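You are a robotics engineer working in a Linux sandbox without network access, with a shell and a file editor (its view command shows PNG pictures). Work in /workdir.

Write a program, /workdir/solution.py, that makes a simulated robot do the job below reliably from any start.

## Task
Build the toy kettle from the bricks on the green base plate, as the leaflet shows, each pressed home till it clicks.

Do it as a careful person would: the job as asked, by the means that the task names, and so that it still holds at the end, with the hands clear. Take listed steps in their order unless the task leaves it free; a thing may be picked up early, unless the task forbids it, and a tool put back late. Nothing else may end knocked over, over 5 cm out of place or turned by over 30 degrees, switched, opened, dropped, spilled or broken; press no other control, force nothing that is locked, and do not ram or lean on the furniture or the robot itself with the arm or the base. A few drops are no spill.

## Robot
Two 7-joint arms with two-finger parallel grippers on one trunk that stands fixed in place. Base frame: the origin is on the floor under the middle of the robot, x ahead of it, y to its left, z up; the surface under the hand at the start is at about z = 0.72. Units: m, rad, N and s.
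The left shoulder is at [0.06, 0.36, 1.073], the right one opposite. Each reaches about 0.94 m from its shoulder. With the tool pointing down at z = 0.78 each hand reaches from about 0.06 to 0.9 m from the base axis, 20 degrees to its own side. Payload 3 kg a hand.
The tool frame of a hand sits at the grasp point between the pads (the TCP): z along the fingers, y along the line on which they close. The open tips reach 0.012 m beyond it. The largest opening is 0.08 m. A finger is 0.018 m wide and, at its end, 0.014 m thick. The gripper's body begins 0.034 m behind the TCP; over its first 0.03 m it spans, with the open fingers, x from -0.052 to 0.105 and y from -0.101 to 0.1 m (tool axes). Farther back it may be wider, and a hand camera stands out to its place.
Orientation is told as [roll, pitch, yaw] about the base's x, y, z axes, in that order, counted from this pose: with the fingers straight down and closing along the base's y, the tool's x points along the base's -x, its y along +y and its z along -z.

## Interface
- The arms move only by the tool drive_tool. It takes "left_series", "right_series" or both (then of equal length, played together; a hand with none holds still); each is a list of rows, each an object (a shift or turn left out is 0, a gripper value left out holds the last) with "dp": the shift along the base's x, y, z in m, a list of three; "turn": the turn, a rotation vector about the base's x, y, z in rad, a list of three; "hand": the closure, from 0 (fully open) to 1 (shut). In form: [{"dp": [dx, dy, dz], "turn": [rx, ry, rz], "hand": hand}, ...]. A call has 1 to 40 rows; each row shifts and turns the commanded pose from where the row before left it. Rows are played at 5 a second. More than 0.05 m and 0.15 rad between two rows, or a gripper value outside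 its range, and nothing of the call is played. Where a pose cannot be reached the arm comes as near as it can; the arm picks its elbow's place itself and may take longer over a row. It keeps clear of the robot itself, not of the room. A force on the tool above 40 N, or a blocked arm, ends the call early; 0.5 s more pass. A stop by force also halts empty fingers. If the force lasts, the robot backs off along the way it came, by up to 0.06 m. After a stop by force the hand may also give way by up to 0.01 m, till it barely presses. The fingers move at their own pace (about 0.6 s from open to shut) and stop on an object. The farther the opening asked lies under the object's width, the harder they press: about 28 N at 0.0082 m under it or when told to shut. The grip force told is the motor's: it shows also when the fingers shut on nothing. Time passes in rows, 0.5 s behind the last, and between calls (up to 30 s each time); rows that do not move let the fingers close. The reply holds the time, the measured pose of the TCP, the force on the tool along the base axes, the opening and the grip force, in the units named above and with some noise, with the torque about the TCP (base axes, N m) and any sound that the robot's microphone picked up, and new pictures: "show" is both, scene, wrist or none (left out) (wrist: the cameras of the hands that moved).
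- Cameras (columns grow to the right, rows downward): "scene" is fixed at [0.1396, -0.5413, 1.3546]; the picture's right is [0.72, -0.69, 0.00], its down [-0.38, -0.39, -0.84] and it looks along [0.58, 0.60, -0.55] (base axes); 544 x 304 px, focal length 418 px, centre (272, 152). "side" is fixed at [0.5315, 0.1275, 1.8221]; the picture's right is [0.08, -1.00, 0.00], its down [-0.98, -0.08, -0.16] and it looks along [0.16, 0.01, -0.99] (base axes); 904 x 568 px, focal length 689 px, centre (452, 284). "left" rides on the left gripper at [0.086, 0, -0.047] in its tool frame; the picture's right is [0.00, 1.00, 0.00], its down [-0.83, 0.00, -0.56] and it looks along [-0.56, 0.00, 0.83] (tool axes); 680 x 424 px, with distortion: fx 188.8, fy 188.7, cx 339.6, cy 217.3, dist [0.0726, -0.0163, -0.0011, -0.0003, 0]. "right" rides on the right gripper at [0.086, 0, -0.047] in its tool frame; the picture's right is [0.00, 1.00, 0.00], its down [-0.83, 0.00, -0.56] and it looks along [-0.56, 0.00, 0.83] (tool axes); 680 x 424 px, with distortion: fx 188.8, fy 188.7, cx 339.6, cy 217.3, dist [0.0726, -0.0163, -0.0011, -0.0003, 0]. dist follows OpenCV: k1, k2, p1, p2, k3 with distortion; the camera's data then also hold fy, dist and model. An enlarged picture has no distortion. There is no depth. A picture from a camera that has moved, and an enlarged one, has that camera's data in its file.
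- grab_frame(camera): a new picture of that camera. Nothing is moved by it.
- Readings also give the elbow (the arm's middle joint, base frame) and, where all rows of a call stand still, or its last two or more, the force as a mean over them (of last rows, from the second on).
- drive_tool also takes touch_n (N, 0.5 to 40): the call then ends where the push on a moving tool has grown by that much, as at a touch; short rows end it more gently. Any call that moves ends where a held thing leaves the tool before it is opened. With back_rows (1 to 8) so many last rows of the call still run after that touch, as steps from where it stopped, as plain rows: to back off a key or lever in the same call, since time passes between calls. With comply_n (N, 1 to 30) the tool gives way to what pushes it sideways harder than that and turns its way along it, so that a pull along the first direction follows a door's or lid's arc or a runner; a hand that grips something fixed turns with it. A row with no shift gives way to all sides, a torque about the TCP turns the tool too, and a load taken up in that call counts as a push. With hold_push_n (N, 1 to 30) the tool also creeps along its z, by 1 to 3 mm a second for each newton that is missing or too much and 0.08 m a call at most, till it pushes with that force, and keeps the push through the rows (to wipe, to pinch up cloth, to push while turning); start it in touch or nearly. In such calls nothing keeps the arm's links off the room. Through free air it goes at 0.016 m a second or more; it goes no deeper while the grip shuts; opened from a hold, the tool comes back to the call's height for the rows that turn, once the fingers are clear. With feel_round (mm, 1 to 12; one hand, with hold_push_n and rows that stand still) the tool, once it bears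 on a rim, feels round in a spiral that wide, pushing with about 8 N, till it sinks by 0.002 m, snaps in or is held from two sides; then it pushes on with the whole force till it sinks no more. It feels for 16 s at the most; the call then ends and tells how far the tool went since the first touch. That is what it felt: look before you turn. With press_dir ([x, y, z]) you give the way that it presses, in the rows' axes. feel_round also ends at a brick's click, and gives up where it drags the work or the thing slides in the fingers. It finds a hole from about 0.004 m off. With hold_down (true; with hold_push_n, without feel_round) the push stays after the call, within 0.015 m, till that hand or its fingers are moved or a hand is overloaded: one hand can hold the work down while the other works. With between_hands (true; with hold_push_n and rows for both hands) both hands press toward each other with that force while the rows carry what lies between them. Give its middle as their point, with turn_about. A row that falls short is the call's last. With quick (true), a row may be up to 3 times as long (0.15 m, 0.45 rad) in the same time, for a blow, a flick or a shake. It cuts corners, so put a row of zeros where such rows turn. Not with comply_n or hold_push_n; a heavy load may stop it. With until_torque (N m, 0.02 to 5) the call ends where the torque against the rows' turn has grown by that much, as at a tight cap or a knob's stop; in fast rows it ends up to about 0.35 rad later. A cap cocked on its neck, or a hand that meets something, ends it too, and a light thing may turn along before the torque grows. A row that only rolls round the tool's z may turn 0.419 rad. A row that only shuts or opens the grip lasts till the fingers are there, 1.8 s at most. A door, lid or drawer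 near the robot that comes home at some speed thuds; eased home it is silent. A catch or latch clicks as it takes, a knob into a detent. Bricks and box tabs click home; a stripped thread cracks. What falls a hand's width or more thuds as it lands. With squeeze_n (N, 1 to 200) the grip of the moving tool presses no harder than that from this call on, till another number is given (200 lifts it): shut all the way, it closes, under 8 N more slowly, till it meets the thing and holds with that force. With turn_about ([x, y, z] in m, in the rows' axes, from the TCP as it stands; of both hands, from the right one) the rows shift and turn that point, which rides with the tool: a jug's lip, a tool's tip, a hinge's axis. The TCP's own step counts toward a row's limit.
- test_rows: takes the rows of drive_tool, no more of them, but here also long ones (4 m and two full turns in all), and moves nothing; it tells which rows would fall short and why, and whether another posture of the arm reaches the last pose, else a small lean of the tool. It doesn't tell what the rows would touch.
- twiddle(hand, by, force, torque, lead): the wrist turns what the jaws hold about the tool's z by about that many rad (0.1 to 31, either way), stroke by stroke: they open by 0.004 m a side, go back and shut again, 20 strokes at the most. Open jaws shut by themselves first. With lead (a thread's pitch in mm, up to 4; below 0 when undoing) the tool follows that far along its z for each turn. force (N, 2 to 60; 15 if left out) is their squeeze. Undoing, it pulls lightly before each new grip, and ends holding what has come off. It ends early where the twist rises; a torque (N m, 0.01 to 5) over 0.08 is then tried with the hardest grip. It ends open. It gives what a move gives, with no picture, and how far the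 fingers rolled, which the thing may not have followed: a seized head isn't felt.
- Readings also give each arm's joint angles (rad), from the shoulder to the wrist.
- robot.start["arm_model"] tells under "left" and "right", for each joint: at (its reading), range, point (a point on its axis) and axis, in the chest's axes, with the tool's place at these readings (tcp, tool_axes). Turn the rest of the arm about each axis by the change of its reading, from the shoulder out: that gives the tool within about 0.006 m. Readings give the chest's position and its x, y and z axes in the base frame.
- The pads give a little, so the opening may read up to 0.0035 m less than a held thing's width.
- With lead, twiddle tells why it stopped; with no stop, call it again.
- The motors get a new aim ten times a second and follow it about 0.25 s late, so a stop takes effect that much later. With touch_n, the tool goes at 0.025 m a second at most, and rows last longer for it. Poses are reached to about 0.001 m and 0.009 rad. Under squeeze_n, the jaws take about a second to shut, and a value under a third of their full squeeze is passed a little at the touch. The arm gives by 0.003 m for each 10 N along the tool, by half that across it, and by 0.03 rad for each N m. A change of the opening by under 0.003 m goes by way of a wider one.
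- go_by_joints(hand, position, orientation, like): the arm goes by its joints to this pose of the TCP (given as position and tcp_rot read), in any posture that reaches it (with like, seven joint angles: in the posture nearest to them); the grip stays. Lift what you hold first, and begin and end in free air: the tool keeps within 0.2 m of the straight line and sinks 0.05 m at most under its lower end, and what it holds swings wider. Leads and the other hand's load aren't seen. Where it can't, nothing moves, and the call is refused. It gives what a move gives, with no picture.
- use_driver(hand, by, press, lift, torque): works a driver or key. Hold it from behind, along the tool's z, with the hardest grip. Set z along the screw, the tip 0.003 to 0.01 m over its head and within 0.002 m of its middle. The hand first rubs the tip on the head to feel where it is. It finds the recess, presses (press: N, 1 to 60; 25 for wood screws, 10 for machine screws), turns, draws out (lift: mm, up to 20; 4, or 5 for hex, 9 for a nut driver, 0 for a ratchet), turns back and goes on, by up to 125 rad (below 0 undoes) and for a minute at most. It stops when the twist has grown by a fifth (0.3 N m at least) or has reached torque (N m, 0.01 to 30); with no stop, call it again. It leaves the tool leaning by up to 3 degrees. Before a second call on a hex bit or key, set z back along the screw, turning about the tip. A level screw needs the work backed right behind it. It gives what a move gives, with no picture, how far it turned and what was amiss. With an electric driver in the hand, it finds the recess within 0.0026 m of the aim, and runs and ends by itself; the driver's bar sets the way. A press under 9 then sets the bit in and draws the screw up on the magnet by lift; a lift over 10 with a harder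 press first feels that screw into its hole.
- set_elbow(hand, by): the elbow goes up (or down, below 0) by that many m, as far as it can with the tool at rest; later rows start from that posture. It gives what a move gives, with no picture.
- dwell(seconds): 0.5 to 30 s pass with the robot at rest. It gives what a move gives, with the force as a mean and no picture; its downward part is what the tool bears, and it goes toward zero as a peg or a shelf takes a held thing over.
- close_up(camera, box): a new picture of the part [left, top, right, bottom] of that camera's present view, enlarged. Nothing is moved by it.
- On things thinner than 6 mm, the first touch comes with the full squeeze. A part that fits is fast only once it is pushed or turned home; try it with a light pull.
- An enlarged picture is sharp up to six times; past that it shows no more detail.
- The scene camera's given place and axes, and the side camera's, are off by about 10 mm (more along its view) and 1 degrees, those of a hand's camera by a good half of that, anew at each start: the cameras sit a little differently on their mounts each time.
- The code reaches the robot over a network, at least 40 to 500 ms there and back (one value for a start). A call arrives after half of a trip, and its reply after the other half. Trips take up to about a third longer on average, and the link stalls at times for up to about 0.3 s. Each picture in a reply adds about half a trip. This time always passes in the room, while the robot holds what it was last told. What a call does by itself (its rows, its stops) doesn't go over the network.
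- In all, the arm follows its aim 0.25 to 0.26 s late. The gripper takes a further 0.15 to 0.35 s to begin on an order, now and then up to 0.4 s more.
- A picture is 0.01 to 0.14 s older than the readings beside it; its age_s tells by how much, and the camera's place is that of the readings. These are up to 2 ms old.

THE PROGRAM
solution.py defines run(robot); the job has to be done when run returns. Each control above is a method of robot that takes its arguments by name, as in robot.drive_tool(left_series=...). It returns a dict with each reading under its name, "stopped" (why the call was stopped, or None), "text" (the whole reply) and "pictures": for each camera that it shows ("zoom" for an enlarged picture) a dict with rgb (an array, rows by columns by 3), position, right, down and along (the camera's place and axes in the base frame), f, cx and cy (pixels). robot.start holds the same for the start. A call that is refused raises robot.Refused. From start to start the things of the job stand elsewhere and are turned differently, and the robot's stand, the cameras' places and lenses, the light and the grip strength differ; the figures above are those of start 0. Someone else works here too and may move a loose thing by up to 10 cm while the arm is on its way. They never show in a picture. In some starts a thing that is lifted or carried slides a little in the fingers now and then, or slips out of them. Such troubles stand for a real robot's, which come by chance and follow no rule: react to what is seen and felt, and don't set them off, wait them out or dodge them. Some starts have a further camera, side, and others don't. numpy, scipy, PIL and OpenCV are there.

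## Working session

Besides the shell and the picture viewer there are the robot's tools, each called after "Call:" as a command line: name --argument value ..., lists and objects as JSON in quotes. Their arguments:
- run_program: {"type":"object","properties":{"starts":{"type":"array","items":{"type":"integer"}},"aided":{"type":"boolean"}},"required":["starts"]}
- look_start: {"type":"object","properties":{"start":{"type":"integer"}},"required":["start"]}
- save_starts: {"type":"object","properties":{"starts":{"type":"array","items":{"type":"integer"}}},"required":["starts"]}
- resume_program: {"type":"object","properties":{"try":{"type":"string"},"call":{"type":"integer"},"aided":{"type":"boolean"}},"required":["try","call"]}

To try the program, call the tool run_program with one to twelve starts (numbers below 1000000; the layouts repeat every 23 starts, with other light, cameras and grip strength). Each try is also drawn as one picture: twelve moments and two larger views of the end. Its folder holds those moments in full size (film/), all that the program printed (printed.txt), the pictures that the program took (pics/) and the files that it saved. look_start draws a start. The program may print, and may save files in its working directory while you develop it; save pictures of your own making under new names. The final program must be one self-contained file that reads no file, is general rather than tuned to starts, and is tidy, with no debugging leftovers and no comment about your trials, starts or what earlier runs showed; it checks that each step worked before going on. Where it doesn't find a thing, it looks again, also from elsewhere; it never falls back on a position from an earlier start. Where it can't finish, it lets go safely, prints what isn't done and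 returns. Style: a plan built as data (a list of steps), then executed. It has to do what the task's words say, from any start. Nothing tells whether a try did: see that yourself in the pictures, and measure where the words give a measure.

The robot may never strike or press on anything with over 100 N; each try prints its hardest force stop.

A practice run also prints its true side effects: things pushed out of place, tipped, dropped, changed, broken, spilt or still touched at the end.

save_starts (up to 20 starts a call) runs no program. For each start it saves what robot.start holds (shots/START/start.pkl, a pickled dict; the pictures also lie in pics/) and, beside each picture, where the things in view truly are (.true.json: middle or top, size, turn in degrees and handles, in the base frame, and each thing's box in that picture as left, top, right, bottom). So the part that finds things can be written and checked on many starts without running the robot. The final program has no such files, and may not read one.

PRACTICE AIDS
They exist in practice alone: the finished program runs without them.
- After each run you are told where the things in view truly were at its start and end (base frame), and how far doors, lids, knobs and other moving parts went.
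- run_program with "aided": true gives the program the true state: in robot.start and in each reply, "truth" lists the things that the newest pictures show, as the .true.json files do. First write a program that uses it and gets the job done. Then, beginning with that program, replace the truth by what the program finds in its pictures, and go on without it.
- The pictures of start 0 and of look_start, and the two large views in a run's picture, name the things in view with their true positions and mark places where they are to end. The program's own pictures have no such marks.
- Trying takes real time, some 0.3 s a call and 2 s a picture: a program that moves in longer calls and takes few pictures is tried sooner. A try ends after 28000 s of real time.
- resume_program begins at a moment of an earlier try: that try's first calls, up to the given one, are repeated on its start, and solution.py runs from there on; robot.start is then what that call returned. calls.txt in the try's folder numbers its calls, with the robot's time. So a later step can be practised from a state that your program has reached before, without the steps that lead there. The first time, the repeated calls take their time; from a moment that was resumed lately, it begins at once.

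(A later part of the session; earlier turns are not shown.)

Call:
run_program --starts '[159,160,161,162,163,164,165,166,167,168,169,170]'

```text
start 159: the program ran to its end; ended at 604 s after 372 calls; force stops 1, the hardest at 40 N; side effects: none; picture: runs/040_start159/film.png
truly, at the start (base frame, m): green base plate middle [0.781, 0.106, 0.725], turned -84.0 degrees; red two-by-six brick middle [0.768, -0.275, 0.732], turned -95.0 degrees; red two-by-eight brick middle [0.755, 0.423, 0.732], turned -114.0 degrees; white two-by-two brick middle [0.864, -0.116, 0.732], turned 106.0 degrees; red two-by-two sloped brick middle [0.856, 0.454, 0.732], turned -97.0 degrees; red two-by-two sloped brick middle [0.828, 0.24, 0.732], turned 101.0 degrees; red two-by-two sloped brick middle [0.734, 0.238, 0.732], turned -80.0 degrees; yellow two-by-two building plate middle [0.638, -0.034, 0.725], turned -87.0 degrees; blue one-by-two brick middle [0.771, 0.3, 0.732], turned 78.0 degrees; blue one-by-two brick middle [0.616, 0.314, 0.732], turned 106.0 degrees; blue two-by-four arch brick middle [0.746, -0.125, 0.732], turned -107.0 degrees; yellow two-by-two building plate middle [0.677, 0.226, 0.725], turned 130.0 degrees
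truly, at the end (base frame, m): green base plate middle [0.78, 0.107, 0.725], turned -84.0 degrees; red two-by-six brick middle [0.779, 0.122, 0.738], turned -84.0 degrees; red two-by-eight brick middle [0.78, 0.107, 0.757], turned -84.0 degrees; white two-by-two brick middle [0.779, 0.122, 0.776], turned 96.0 degrees; red two-by-two sloped brick middle [0.785, 0.059, 0.777], turned 96.0 degrees; red two-by-two sloped brick middle [0.776, 0.154, 0.776], turned 96.0 degrees; red two-by-two sloped brick middle [0.782, 0.091, 0.776], turned -84.0 degrees; yellow two-by-two building plate middle [0.787, 0.043, 0.789], turned -84.0 degrees; blue one-by-two brick middle [0.777, 0.146, 0.796], turned 5.0 degrees; blue one-by-two brick middle [0.781, 0.099, 0.796], turned 6.0 degrees; blue two-by-four arch brick middle [0.779, 0.123, 0.815], turned -84.0 degrees; yellow two-by-two building plate middle [0.779, 0.122, 0.789], turned 96.0 degrees
Setback while trying to set the blue one-by-two brick at column 3: the blue one-by-two brick is not where it was
The kettle is built.

start 160: the program ran to its end; ended at 688 s after 405 calls; force stops 0; side effects: none; picture: runs/040_start160/film.png
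truly, at the start (base frame, m): green base plate middle [0.754, 0.096, 0.725], turned -66.0 degrees; red two-by-six brick middle [0.766, -0.268, 0.732], turned -61.0 degrees; red two-by-eight brick middle [0.761, 0.369, 0.732], turned -90.0 degrees; white two-by-two brick middle [0.847, -0.11, 0.732], turned 69.0 degrees; red two-by-two sloped brick middle [0.934, 0.382, 0.732], turned -111.0 degrees; red two-by-two sloped brick middle [0.842, 0.241, 0.732], turned 97.0 degrees; red two-by-two sloped brick middle [0.844, 0.388, 0.732], turned -75.0 degrees; yellow two-by-two building plate middle [0.708, -0.157, 0.725], turned -68.0 degrees; blue one-by-two brick middle [0.626, 0.288, 0.732], turned 58.0 degrees; blue one-by-two brick middle [0.714, 0.486, 0.732], turned 65.0 degrees; blue two-by-four arch brick middle [0.746, -0.086, 0.732], turned -105.0 degrees; yellow two-by-two building plate middle [0.689, 0.316, 0.725], turned 77.0 degrees
truly, at the end (base frame, m): green base plate middle [0.748, 0.104, 0.725], turned -66.0 degrees; red two-by-six brick middle [0.742, 0.119, 0.738], turned 114.0 degrees; red two-by-eight brick middle [0.748, 0.104, 0.757], turned -66.0 degrees; white two-by-two brick middle [0.742, 0.119, 0.777], turned 114.0 degrees; red two-by-two sloped brick middle [0.755, 0.089, 0.777], turned -66.0 degrees; red two-by-two sloped brick middle [0.729, 0.148, 0.776], turned 114.0 degrees; red two-by-two sloped brick middle [0.768, 0.06, 0.776], turned 114.0 degrees; yellow two-by-two building plate middle [0.742, 0.119, 0.789], turned -66.0 degrees; blue one-by-two brick middle [0.752, 0.097, 0.796], turned 24.0 degrees; blue one-by-two brick middle [0.732, 0.141, 0.796], turned 24.0 degrees; blue two-by-four arch brick middle [0.742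, 0.119, 0.815], turned -66.0 degrees; yellow two-by-two building plate middle [0.774, 0.046, 0.789], turned 24.0 degrees
Setback while trying to bring the parts and the plate within reach: the yellow two-by-two plate is not where it was
The kettle is built.

start 161: the program ran to its end; ended at 562 s after 357 calls; force stops 2, the hardest at 40 N; side effects: none; picture: runs/040_start161/film.png
truly, at the start (base frame, m): green base plate middle [0.742, 0.093, 0.725], turned -98.0 degrees; red two-by-six brick middle [0.798, -0.287, 0.732], turned -96.0 degrees; red two-by-eight brick middle [0.769, 0.264, 0.732], turned -79.0 degrees; white two-by-two brick middle [0.856, -0.145, 0.732], turned 112.0 degrees; red two-by-two sloped brick middle [0.778, 0.471, 0.732], turned -94.0 degrees; red two-by-two sloped brick middle [0.855, 0.261, 0.732], turned 124.0 degrees; red two-by-two sloped brick middle [0.848, 0.336, 0.732], turned -83.0 degrees; yellow two-by-two building plate middle [0.792, -0.166, 0.725], turned -67.0 degrees; blue one-by-two brick middle [0.633, 0.334, 0.732], turned 84.0 degrees; blue one-by-two brick middle [0.614, 0.421, 0.732], turned 73.0 degrees; blue two-by-four arch brick middle [0.763, -0.081, 0.732], turned -54.0 degrees; yellow two-by-two building plate middle [0.679, 0.292, 0.725], turned 86.0 degrees
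truly, at the end (base frame, m): green base plate middle [0.744, 0.103, 0.725], turned -97.0 degrees; red two-by-six brick middle [0.746, 0.119, 0.738], turned -97.0 degrees; red two-by-eight brick middle [0.744, 0.103, 0.757], turned -97.0 degrees; white two-by-two brick middle [0.746, 0.119, 0.776], turned 173.0 degrees; red two-by-two sloped brick middle [0.738, 0.056, 0.777], turned 83.0 degrees; red two-by-two sloped brick middle [0.75, 0.151, 0.776], turned 83.0 degrees; red two-by-two sloped brick middle [0.742, 0.087, 0.777], turned -97.0 degrees; yellow two-by-two building plate middle [0.746, 0.119, 0.789], turned -97.0 degrees; blue one-by-two brick middle [0.743, 0.095, 0.796], turned -7.0 degrees; blue one-by-two brick middle [0.749, 0.143, 0.796], turned -7.0 degrees; blue two-by-four arch brick middle [0.746, 0.119, 0.815], turned -97.0 degrees; yellow two-by-two building plate middle [0.736, 0.04, 0.789], turned 83.0 degrees
The kettle is built.

start 162: the program ran to its end; ended at 625 s after 345 calls; force stops 2, the hardest at 40 N; side effects: none; picture: runs/040_start162/film.png
truly, at the start (base frame, m): green base plate middle [0.748, 0.081, 0.725], turned -125.0 degrees; red two-by-six brick middle [0.658, -0.236, 0.732], turned -56.0 degrees; red two-by-eight brick middle [0.743, 0.408, 0.732], turned -101.0 degrees; white two-by-two brick middle [0.744, -0.071, 0.732], turned 106.0 degrees; red two-by-two sloped brick middle [0.914, 0.39, 0.732], turned -57.0 degrees; red two-by-two sloped brick middle [0.814, 0.231, 0.732], turned 122.0 degrees; red two-by-two sloped brick middle [0.824, 0.397, 0.732], turned -103.0 degrees; yellow two-by-two building plate middle [0.708, -0.135, 0.725], turned -85.0 degrees;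 blue one-by-two brick middle [0.642, 0.373, 0.732], turned 97.0 degrees; blue one-by-two brick middle [0.687, 0.464, 0.732], turned 80.0 degrees; blue two-by-four arch brick middle [0.89, -0.079, 0.732], turned -78.0 degrees; yellow two-by-two building plate middle [0.666, 0.275, 0.725], turned 90.0 degrees
truly, at the end (base frame, m): green base plate middle [0.75, 0.089, 0.725], turned -123.0 degrees; red two-by-six brick middle [0.759, 0.103, 0.738], turned -123.0 degrees; red two-by-eight brick middle [0.75, 0.089, 0.757], turned -123.0 degrees; white two-by-two brick middle [0.759, 0.103, 0.776], turned 147.0 degrees; red two-by-two sloped brick middle [0.742, 0.076, 0.777], turned -123.0 degrees; red two-by-two sloped brick middle [0.776, 0.13, 0.777], turned 57.0 degrees; red two-by-two sloped brick middle [0.724, 0.049, 0.777], turned 57.0 degrees; yellow two-by-two building plate middle [0.759, 0.103, 0.789], turned -123.0 degrees; blue one-by-two brick middle [0.746, 0.083, 0.796], turned -33.0 degrees; blue one-by-two brick middle [0.772, 0.123, 0.796], turned -33.0 degrees; blue two-by-four arch brick middle [0.759, 0.103, 0.815], turned -123.0 degrees; yellow two-by-two building plate middle [0.716, 0.035, 0.79], turned 57.0 degrees
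The kettle is built.

start 163: the program ran to its end; ended at 667 s after 406 calls; force stops 1, the hardest at 40 N; side effects: none; picture: runs/040_start163/film.png
truly, at the start (base frame, m): green base plate middle [0.786, 0.051, 0.725], turned -89.0 degrees; red two-by-six brick middle [0.845, -0.194, 0.732], turned -66.0 degrees; red two-by-eight brick middle [0.755, 0.314, 0.732], turned -108.0 degrees; white two-by-two brick middle [0.773, -0.087, 0.732], turned 52.0 degrees; red two-by-two sloped brick middle [0.938, 0.323, 0.732], turned -77.0 degrees; red two-by-two sloped brick middle [0.739, 0.201, 0.732], turned 119.0 degrees; red two-by-two sloped brick middle [0.855, 0.34, 0.732], turned -92.0 degrees; yellow two-by-two building plate middle [0.654, -0.105, 0.725], turned -118.0 degrees; blue one-by-two brick middle [0.72, 0.428, 0.732], turned 60.0 degrees; blue one-by-two brick middle [0.644, 0.35, 0.732], turned 120.0 degrees; blue two-by-four arch brick middle [0.663, -0.013, 0.732], turned -97.0 degrees; yellow two-by-two building plate middle [0.659, 0.212, 0.725], turned 68.0 degrees
truly, at the end (base frame, m): green base plate middle [0.788, 0.05, 0.725], turned -92.0 degrees; red two-by-six brick middle [0.788, 0.066, 0.738], turned -92.0 degrees; red two-by-eight brick middle [0.787, 0.05, 0.757], turned -92.0 degrees; white two-by-two brick middle [0.788, 0.066, 0.776], turned 88.0 degrees; red two-by-two sloped brick middle [0.787, 0.034, 0.776], turned -92.0 degrees; red two-by-two sloped brick middle [0.789, 0.098, 0.776], turned 88.0 degrees; red two-by-two sloped brick middle [0.786, 0.002, 0.777], turned 89.0 degrees; yellow two-by-two building plate middle [0.788, 0.066, 0.789], turned -92.0 degrees; blue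 one-by-two brick middle [0.789, 0.09, 0.796], turned -2.0 degrees; blue one-by-two brick middle [0.787, 0.042, 0.796], turned -2.0 degrees; blue two-by-four arch brick middle [0.788, 0.066, 0.815], turned -92.0 degrees; yellow two-by-two building plate middle [0.786, -0.014, 0.789], turned -1.0 degrees
Setback while trying to set the yellow two-by-two plate at column 4: the part slipped out of the fingers
The kettle is built.

start 164: the program ran to its end; ended at 656 s after 409 calls; force stops 1, the hardest at 40 N; side effects: none; picture: runs/040_start164/film.png
truly, at the start (base frame, m): green base plate middle [0.784, 0.062, 0.725], turned -58.0 degrees; red two-by-six brick middle [0.7, -0.278, 0.732], turned -78.0 degrees; red two-by-eight brick middle [0.757, 0.39, 0.732], turned -112.0 degrees; white two-by-two brick middle [0.824, -0.114, 0.732], turned 72.0 degrees; red two-by-two sloped brick middle [0.888, 0.429, 0.732], turned -92.0 degrees; red two-by-two sloped brick middle [0.76, 0.192, 0.732], turned 112.0 degrees; red two-by-two sloped brick middle [0.859, 0.278, 0.732], turned -83.0 degrees; yellow two-by-two building plate middle [0.649, -0.037, 0.725], turned -104.0 degrees; blue one-by-two brick middle [0.646, 0.373, 0.732], turned 86.0 degrees; blue one-by-two brick middle [0.691, 0.462, 0.732], turned 108.0 degrees; blue two-by-four arch brick middle [0.759, -0.152, 0.732], turned -85.0 degrees; yellow two-by-two building plate middle [0.628, 0.166, 0.725], turned 106.0 degrees
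truly, at the end (base frame, m): green base plate middle [0.784, 0.062, 0.725], turned -60.0 degrees; red two-by-six brick middle [0.776, 0.076, 0.738], turned -60.0 degrees; red two-by-eight brick middle [0.784, 0.062, 0.757], turned -60.0 degrees; white two-by-two brick middle [0.776, 0.076, 0.777], turned 120.0 degrees; red two-by-two sloped brick middle [0.808, 0.021, 0.777], turned 120.0 degrees; red two-by-two sloped brick middle [0.76, 0.104, 0.776], turned 120.0 degrees; red two-by-two sloped brick middle [0.792, 0.049, 0.777], turned -60.0 degrees; yellow two-by-two building plate middle [0.816, 0.007, 0.789], turned -60.0 degrees; blue one-by-two brick middle [0.764, 0.097, 0.796], turned 30.0 degrees; blue one-by-two brick middle [0.788, 0.055, 0.796], turned 30.0 degrees; blue two-by-four arch brick middle [0.776, 0.076, 0.815], turned 120.0 degrees; yellow two-by-two building plate middle [0.776, 0.076, 0.789], turned 120.0 degrees
The kettle is built.

start 165: the program ran to its end; ended at 610 s after 359 calls; force stops 1, the hardest at 40 N; side effects: none; picture: runs/040_start165/film.png
truly, at the start (base frame, m): green base plate middle [0.75, 0.105, 0.725], turned -97.0 degrees; red two-by-six brick middle [0.676, -0.27, 0.732], turned -105.0 degrees; red two-by-eight brick middle [0.741, 0.415, 0.732], turned -96.0 degrees; white two-by-two brick middle [0.797, -0.081, 0.732], turned 111.0 degrees; red two-by-two sloped brick middle [0.886, 0.47, 0.732], turned -90.0 degrees; red two-by-two sloped brick middle [0.926, 0.299, 0.732], turned 84.0 degrees; red two-by-two sloped brick middle [0.767, 0.26, 0.732], turned -94.0 degrees; yellow two-by-two building plate middle [0.672, -0.021, 0.725], turned -58.0 degrees; blue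 one-by-two brick middle [0.76, 0.311, 0.732], turned 60.0 degrees; blue one-by-two brick middle [0.679, 0.393, 0.732], turned 98.0 degrees; blue two-by-four arch brick middle [0.851, -0.009, 0.732], turned -85.0 degrees; yellow two-by-two building plate middle [0.705, 0.289, 0.725], turned 83.0 degrees
truly, at the end (base frame, m): green base plate middle [0.748, 0.106, 0.725], turned -99.0 degrees; red two-by-six brick middle [0.751, 0.122, 0.738], turned -99.0 degrees; red two-by-eight brick middle [0.748, 0.106, 0.757], turned -99.0 degrees; white two-by-two brick middle [0.75, 0.122, 0.777], turned 81.0 degrees; red two-by-two sloped brick middle [0.741, 0.058, 0.776], turned 81.0 degrees; red two-by-two sloped brick middle [0.755, 0.153, 0.777], turned 81.0 degrees; red two-by-two sloped brick middle [0.746, 0.09, 0.777], turned -99.0 degrees; yellow two-by-two building plate middle [0.738, 0.042, 0.789], turned 172.0 degrees; blue one-by-two brick middle [0.754, 0.145, 0.796], turned -9.0 degrees; blue one-by-two brick middle [0.747, 0.098, 0.796], turned -9.0 degrees; blue two-by-four arch brick middle [0.75, 0.121, 0.815], turned -99.0 degrees; yellow two-by-two building plate middle [0.75, 0.122, 0.789], turned -9.0 degrees
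The kettle is built.

start 166: the program ran to its end; ended at 673 s after 403 calls; force stops 2, the hardest at 40 N; side effects: none; picture: runs/040_start166/film.png
truly, at the start (base frame, m): green base plate middle [0.818, 0.097, 0.725], turned -86.0 degrees; red two-by-six brick middle [0.671, -0.204, 0.732], turned -56.0 degrees; red two-by-eight brick middle [0.748, 0.36, 0.732], turned -76.0 degrees; white two-by-two brick middle [0.821, -0.144, 0.732], turned 102.0 degrees; red two-by-two sloped brick middle [0.927, 0.319, 0.732], turned -115.0 degrees; red two-by-two sloped brick middle [0.854, 0.297, 0.732], turned 109.0 degrees; red two-by-two sloped brick middle [0.845, 0.373, 0.732], turned -63.0 degrees; yellow two-by-two building plate middle [0.646, 0.004, 0.725], turned -105.0 degrees; blue one-by-two brick middle [0.694, 0.345, 0.732], turned 93.0 degrees; blue one-by-two brick middle [0.715, 0.483, 0.732], turned 80.0 degrees; blue two-by-four arch brick middle [0.711, -0.017, 0.732], turned -73.0 degrees; yellow two-by-two building plate middle [0.671, 0.19, 0.725], turned 122.0 degrees
truly, at the end (base frame, m): green base plate middle [0.816, 0.098, 0.725], turned -80.0 degrees; red two-by-six brick middle [0.814, 0.114, 0.738], turned -80.0 degrees; red two-by-eight brick middle [0.816, 0.098, 0.757], turned -80.0 degrees; white two-by-two brick middle [0.814, 0.114, 0.776], turned 10.0 degrees; red two-by-two sloped brick middle [0.824, 0.051, 0.776], turned 100.0 degrees; red two-by-two sloped brick middle [0.808, 0.146, 0.776], turned 100.0 degrees; red two-by-two sloped brick middle [0.819, 0.083, 0.776], turned -80.0 degrees; yellow two-by-two building plate middle [0.827, 0.035, 0.789], turned -80.0 degrees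; blue one-by-two brick middle [0.818, 0.09, 0.796], turned 10.0 degrees; blue one-by-two brick middle [0.81, 0.138, 0.796], turned 10.0 degrees; blue two-by-four arch brick middle [0.814, 0.114, 0.815], turned -80.0 degrees; yellow two-by-two building plate middle [0.814, 0.114, 0.789], turned 100.0 degrees
Setback while trying to bring the parts and the plate within reach: the red two-by-six brick is not where it was
The kettle is built.

start 167: the program ran to its end; ended at 876 s after 470 calls; force stops 1, the hardest at 40 N; side effects: none; picture: runs/040_start167/film.png
truly, at the start (base frame, m): green base plate middle [0.808, 0.105, 0.725], turned -63.0 degrees; red two-by-six brick middle [0.763, -0.285, 0.732], turned -53.0 degrees; red two-by-eight brick middle [0.775, 0.331, 0.732], turned -91.0 degrees; white two-by-two brick middle [0.749, -0.136, 0.732], turned 115.0 degrees; red two-by-two sloped brick middle [0.88, 0.332, 0.732], turned -89.0 degrees; red two-by-two sloped brick middle [0.91, 0.262, 0.732], turned 90.0 degrees; red two-by-two sloped brick middle [0.724, 0.388, 0.732], turned -72.0 degrees; yellow two-by-two building plate middle [0.682, -0.128, 0.725], turned -83.0 degrees; blue one-by-two brick middle [0.686, 0.238, 0.732], turned 84.0 degrees; blue one-by-two brick middle [0.752, 0.459, 0.732], turned 110.0 degrees; blue two-by-four arch brick middle [0.724, -0.04, 0.732], turned -85.0 degrees; yellow two-by-two building plate middle [0.646, 0.305, 0.725], turned 76.0 degrees
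truly, at the end (base frame, m): green base plate middle [0.807, 0.106, 0.725], turned -64.0 degrees; red two-by-six brick middle [0.8, 0.12, 0.738], turned -64.0 degrees; red two-by-eight brick middle [0.807, 0.106, 0.757], turned -64.0 degrees; white two-by-two brick middle [0.8, 0.12, 0.777], turned 116.0 degrees; red two-by-two sloped brick middle [0.814, 0.091, 0.777], turned -64.0 degrees; red two-by-two sloped brick middle [0.786, 0.149, 0.777], turned 116.0 degrees; red two-by-two sloped brick middle [0.828, 0.063, 0.777], turned 116.0 degrees; yellow two-by-two building plate middle [0.835, 0.048, 0.789], turned 26.0 degrees; blue one-by-two brick middle [0.79, 0.142, 0.796], turned 26.0 degrees; blue one-by-two brick middle [0.811, 0.099, 0.796], turned 26.0 degrees; blue two-by-four arch brick middle [0.8, 0.12, 0.815], turned -64.0 degrees; yellow two-by-two building plate middle [0.8, 0.12, 0.789], turned 26.0 degrees
Setback while trying to bring the parts and the plate within reach: the blue one-by-two brick is not where it was
Setback while trying to set the yellow two-by-two plate at column 9: the part slipped out of the fingers
Setback while trying to set the yellow two-by-two plate at column 9: the part slipped out of the fingers
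The kettle is built.

start 168: the program ran to its end; ended at 554 s after 338 calls; force stops 1, the hardest at 40 N; side effects: none; picture: runs/040_start168/film.png
truly, at the start (base frame, m): green base plate middle [0.732, 0.085, 0.725], turned -77.0 degrees; red two-by-six brick middle [0.774, -0.22, 0.732], turned -85.0 degrees; red two-by-eight brick middle [0.765, 0.283, 0.732], turned -98.0 degrees; white two-by-two brick middle [0.832, -0.106, 0.732], turned 72.0 degrees; red two-by-two sloped brick middle [0.848, 0.436, 0.732], turned -63.0 degrees; red two-by-two sloped brick middle [0.837, 0.254, 0.732], turned 73.0 degrees; red two-by-two sloped brick middle [0.735, 0.403, 0.732], turned -94.0 degrees; yellow two-by-two building plate middle [0.624, -0.106, 0.725], turned -115.0 degrees; blue one-by-two brick middle [0.66, 0.342, 0.732], turned 77.0 degrees; blue one-by-two brick middle [0.699, 0.464, 0.732], turned 100.0 degrees; blue two-by-four arch brick middle [0.757, -0.09, 0.732], turned -74.0 degrees; yellow two-by-two building plate middle [0.681, 0.265, 0.725], turned 74.0 degrees
truly, at the end (base frame, m): green base plate middle [0.728, 0.092, 0.725], turned -77.0 degrees; red two-by-six brick middle [0.724, 0.107, 0.738], turned -77.0 degrees; red two-by-eight brick middle [0.728, 0.092, 0.757], turned -77.0 degrees; white two-by-two brick middle [0.724, 0.107, 0.777], turned 103.0 degrees; red two-by-two sloped brick middle [0.732, 0.076, 0.776], turned -77.0 degrees; red two-by-two sloped brick middle [0.717, 0.138, 0.777], turned 103.0 degrees; red two-by-two sloped brick middle [0.739, 0.045, 0.776], turned 103.0 degrees; yellow two-by-two building plate middle [0.724, 0.107, 0.789], turned -77.0 degrees;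 blue one-by-two brick middle [0.719, 0.13, 0.796], turned 13.0 degrees; blue one-by-two brick middle [0.73, 0.084, 0.796], turned 13.0 degrees; blue two-by-four arch brick middle [0.724, 0.107, 0.815], turned -77.0 degrees; yellow two-by-two building plate middle [0.743, 0.029, 0.789], turned 13.0 degrees
The kettle is built.

start 169: the program ran to its end; ended at 737 s after 393 calls; force stops 0; side effects: none; picture: runs/040_start169/film.png
truly, at the start (base frame, m): green base plate middle [0.77, 0.049, 0.725], turned -75.0 degrees; red two-by-six brick middle [0.834, -0.204, 0.732], turned -116.0 degrees; red two-by-eight brick middle [0.756, 0.359, 0.732], turned -67.0 degrees; white two-by-two brick middle [0.866, -0.11, 0.732], turned 54.0 degrees; red two-by-two sloped brick middle [0.907, 0.397, 0.732], turned -106.0 degrees; red two-by-two sloped brick middle [0.841, 0.288, 0.732], turned 124.0 degrees; red two-by-two sloped brick middle [0.846, 0.373, 0.732], turned -98.0 degrees; yellow two-by-two building plate middle [0.628, -0.116, 0.725], turned -69.0 degrees; blue one-by-two brick middle [0.634, 0.348, 0.732], turned 107.0 degrees; blue one-by-two brick middle [0.718, 0.461, 0.732], turned 72.0 degrees; blue two-by-four arch brick middle [0.656, -0.028, 0.732], turned -102.0 degrees; yellow two-by-two building plate middle [0.694, 0.258, 0.725], turned 98.0 degrees
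truly, at the end (base frame, m): green base plate middle [0.77, 0.048, 0.725], turned -74.0 degrees; red two-by-six brick middle [0.765, 0.064, 0.738], turned -74.0 degrees; red two-by-eight brick middle [0.77, 0.048, 0.757], turned -74.0 degrees; white two-by-two brick middle [0.765, 0.064, 0.777], turned 16.0 degrees; red two-by-two sloped brick middle [0.783, 0.002, 0.776], turned 106.0 degrees; red two-by-two sloped brick middle [0.757, 0.095, 0.777], turned 105.0 degrees; red two-by-two sloped brick middle [0.774, 0.033, 0.777], turned -74.0 degrees; yellow two-by-two building plate middle [0.765, 0.064, 0.789], turned -74.0 degrees; blue one-by-two brick middle [0.772, 0.041, 0.796], turned 16.0 degrees; blue one-by-two brick middle [0.759, 0.087, 0.796], turned 15.0 degrees; blue two-by-four arch brick middle [0.765, 0.064, 0.815], turned -74.0 degrees; yellow two-by-two building plate middle [0.787, -0.013, 0.789], turned 106.0 degrees
The kettle is built.

start 170: the program ran to its end; ended at 641 s after 382 calls; force stops 0; side effects: none; picture: runs/040_start170/film.png
truly, at the start (base frame, m): green base plate middle [0.752, 0.068, 0.725], turned -70.0 degrees; red two-by-six brick middle [0.772, -0.282, 0.732], turned -85.0 degrees; red two-by-eight brick middle [0.757, 0.321, 0.732], turned -79.0 degrees; white two-by-two brick middle [0.785, -0.064, 0.732], turned 107.0 degrees; red two-by-two sloped brick middle [0.838, 0.483, 0.732], turned -87.0 degrees; red two-by-two sloped brick middle [0.769, 0.208, 0.732], turned 113.0 degrees; red two-by-two sloped brick middle [0.824, 0.356, 0.732], turned -116.0 degrees; yellow two-by-two building plate middle [0.706, -0.135, 0.725], turned -114.0 degrees; blue one-by-two brick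 middle [0.638, 0.276, 0.732], turned 110.0 degrees; blue one-by-two brick middle [0.669, 0.41, 0.732], turned 108.0 degrees; blue two-by-four arch brick middle [0.771, -0.137, 0.732], turned -81.0 degrees; yellow two-by-two building plate middle [0.692, 0.248, 0.725], turned 93.0 degrees
truly, at the end (base frame, m): green base plate middle [0.751, 0.069, 0.725], turned -70.0 degrees; red two-by-six brick middle [0.745, 0.084, 0.738], turned -70.0 degrees; red two-by-eight brick middle [0.751, 0.069, 0.757], turned -70.0 degrees; white two-by-two brick middle [0.745, 0.084, 0.776], turned 110.0 degrees; red two-by-two sloped brick middle [0.756, 0.054, 0.776], turned -70.0 degrees; red two-by-two sloped brick middle [0.734, 0.114, 0.776], turned 110.0 degrees; red two-by-two sloped brick middle [0.767, 0.024, 0.777], turned 110.0 degrees; yellow two-by-two building plate middle [0.745, 0.084, 0.789], turned -70.0 degrees; blue one-by-two brick middle [0.754, 0.061, 0.796], turned 20.0 degrees; blue one-by-two brick middle [0.737, 0.106, 0.796], turned 20.0 degrees; blue two-by-four arch brick middle [0.745, 0.084, 0.815], turned -70.0 degrees; yellow two-by-two building plate middle [0.773, 0.009, 0.789], turned 111.0 degrees
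The kettle is built.
```

```bash
cd /workdir && python - <<'E'
import cv2,glob,numpy as np
ims=[]
for d in sorted(glob.glob('runs/040_*')):
    f=sorted(glob.glob(d+'/pics/*_zoom.png'))[-1]; im=cv2.resize(cv2.imread(f),(320,200),interpolation=cv2.INTER_AREA)
    cv2.putText(im,d[-3:],(4,16),0,.55,(0,0,255),2); ims.append(im)
cv2.imwrite('tmp/g.png',np.vstack([np.hstack(ims[i:i+4]) for i in range(0,12,4)]))
E
cmp solution.py runs/040_start159/solution.py && echo same
```

```text
same
```

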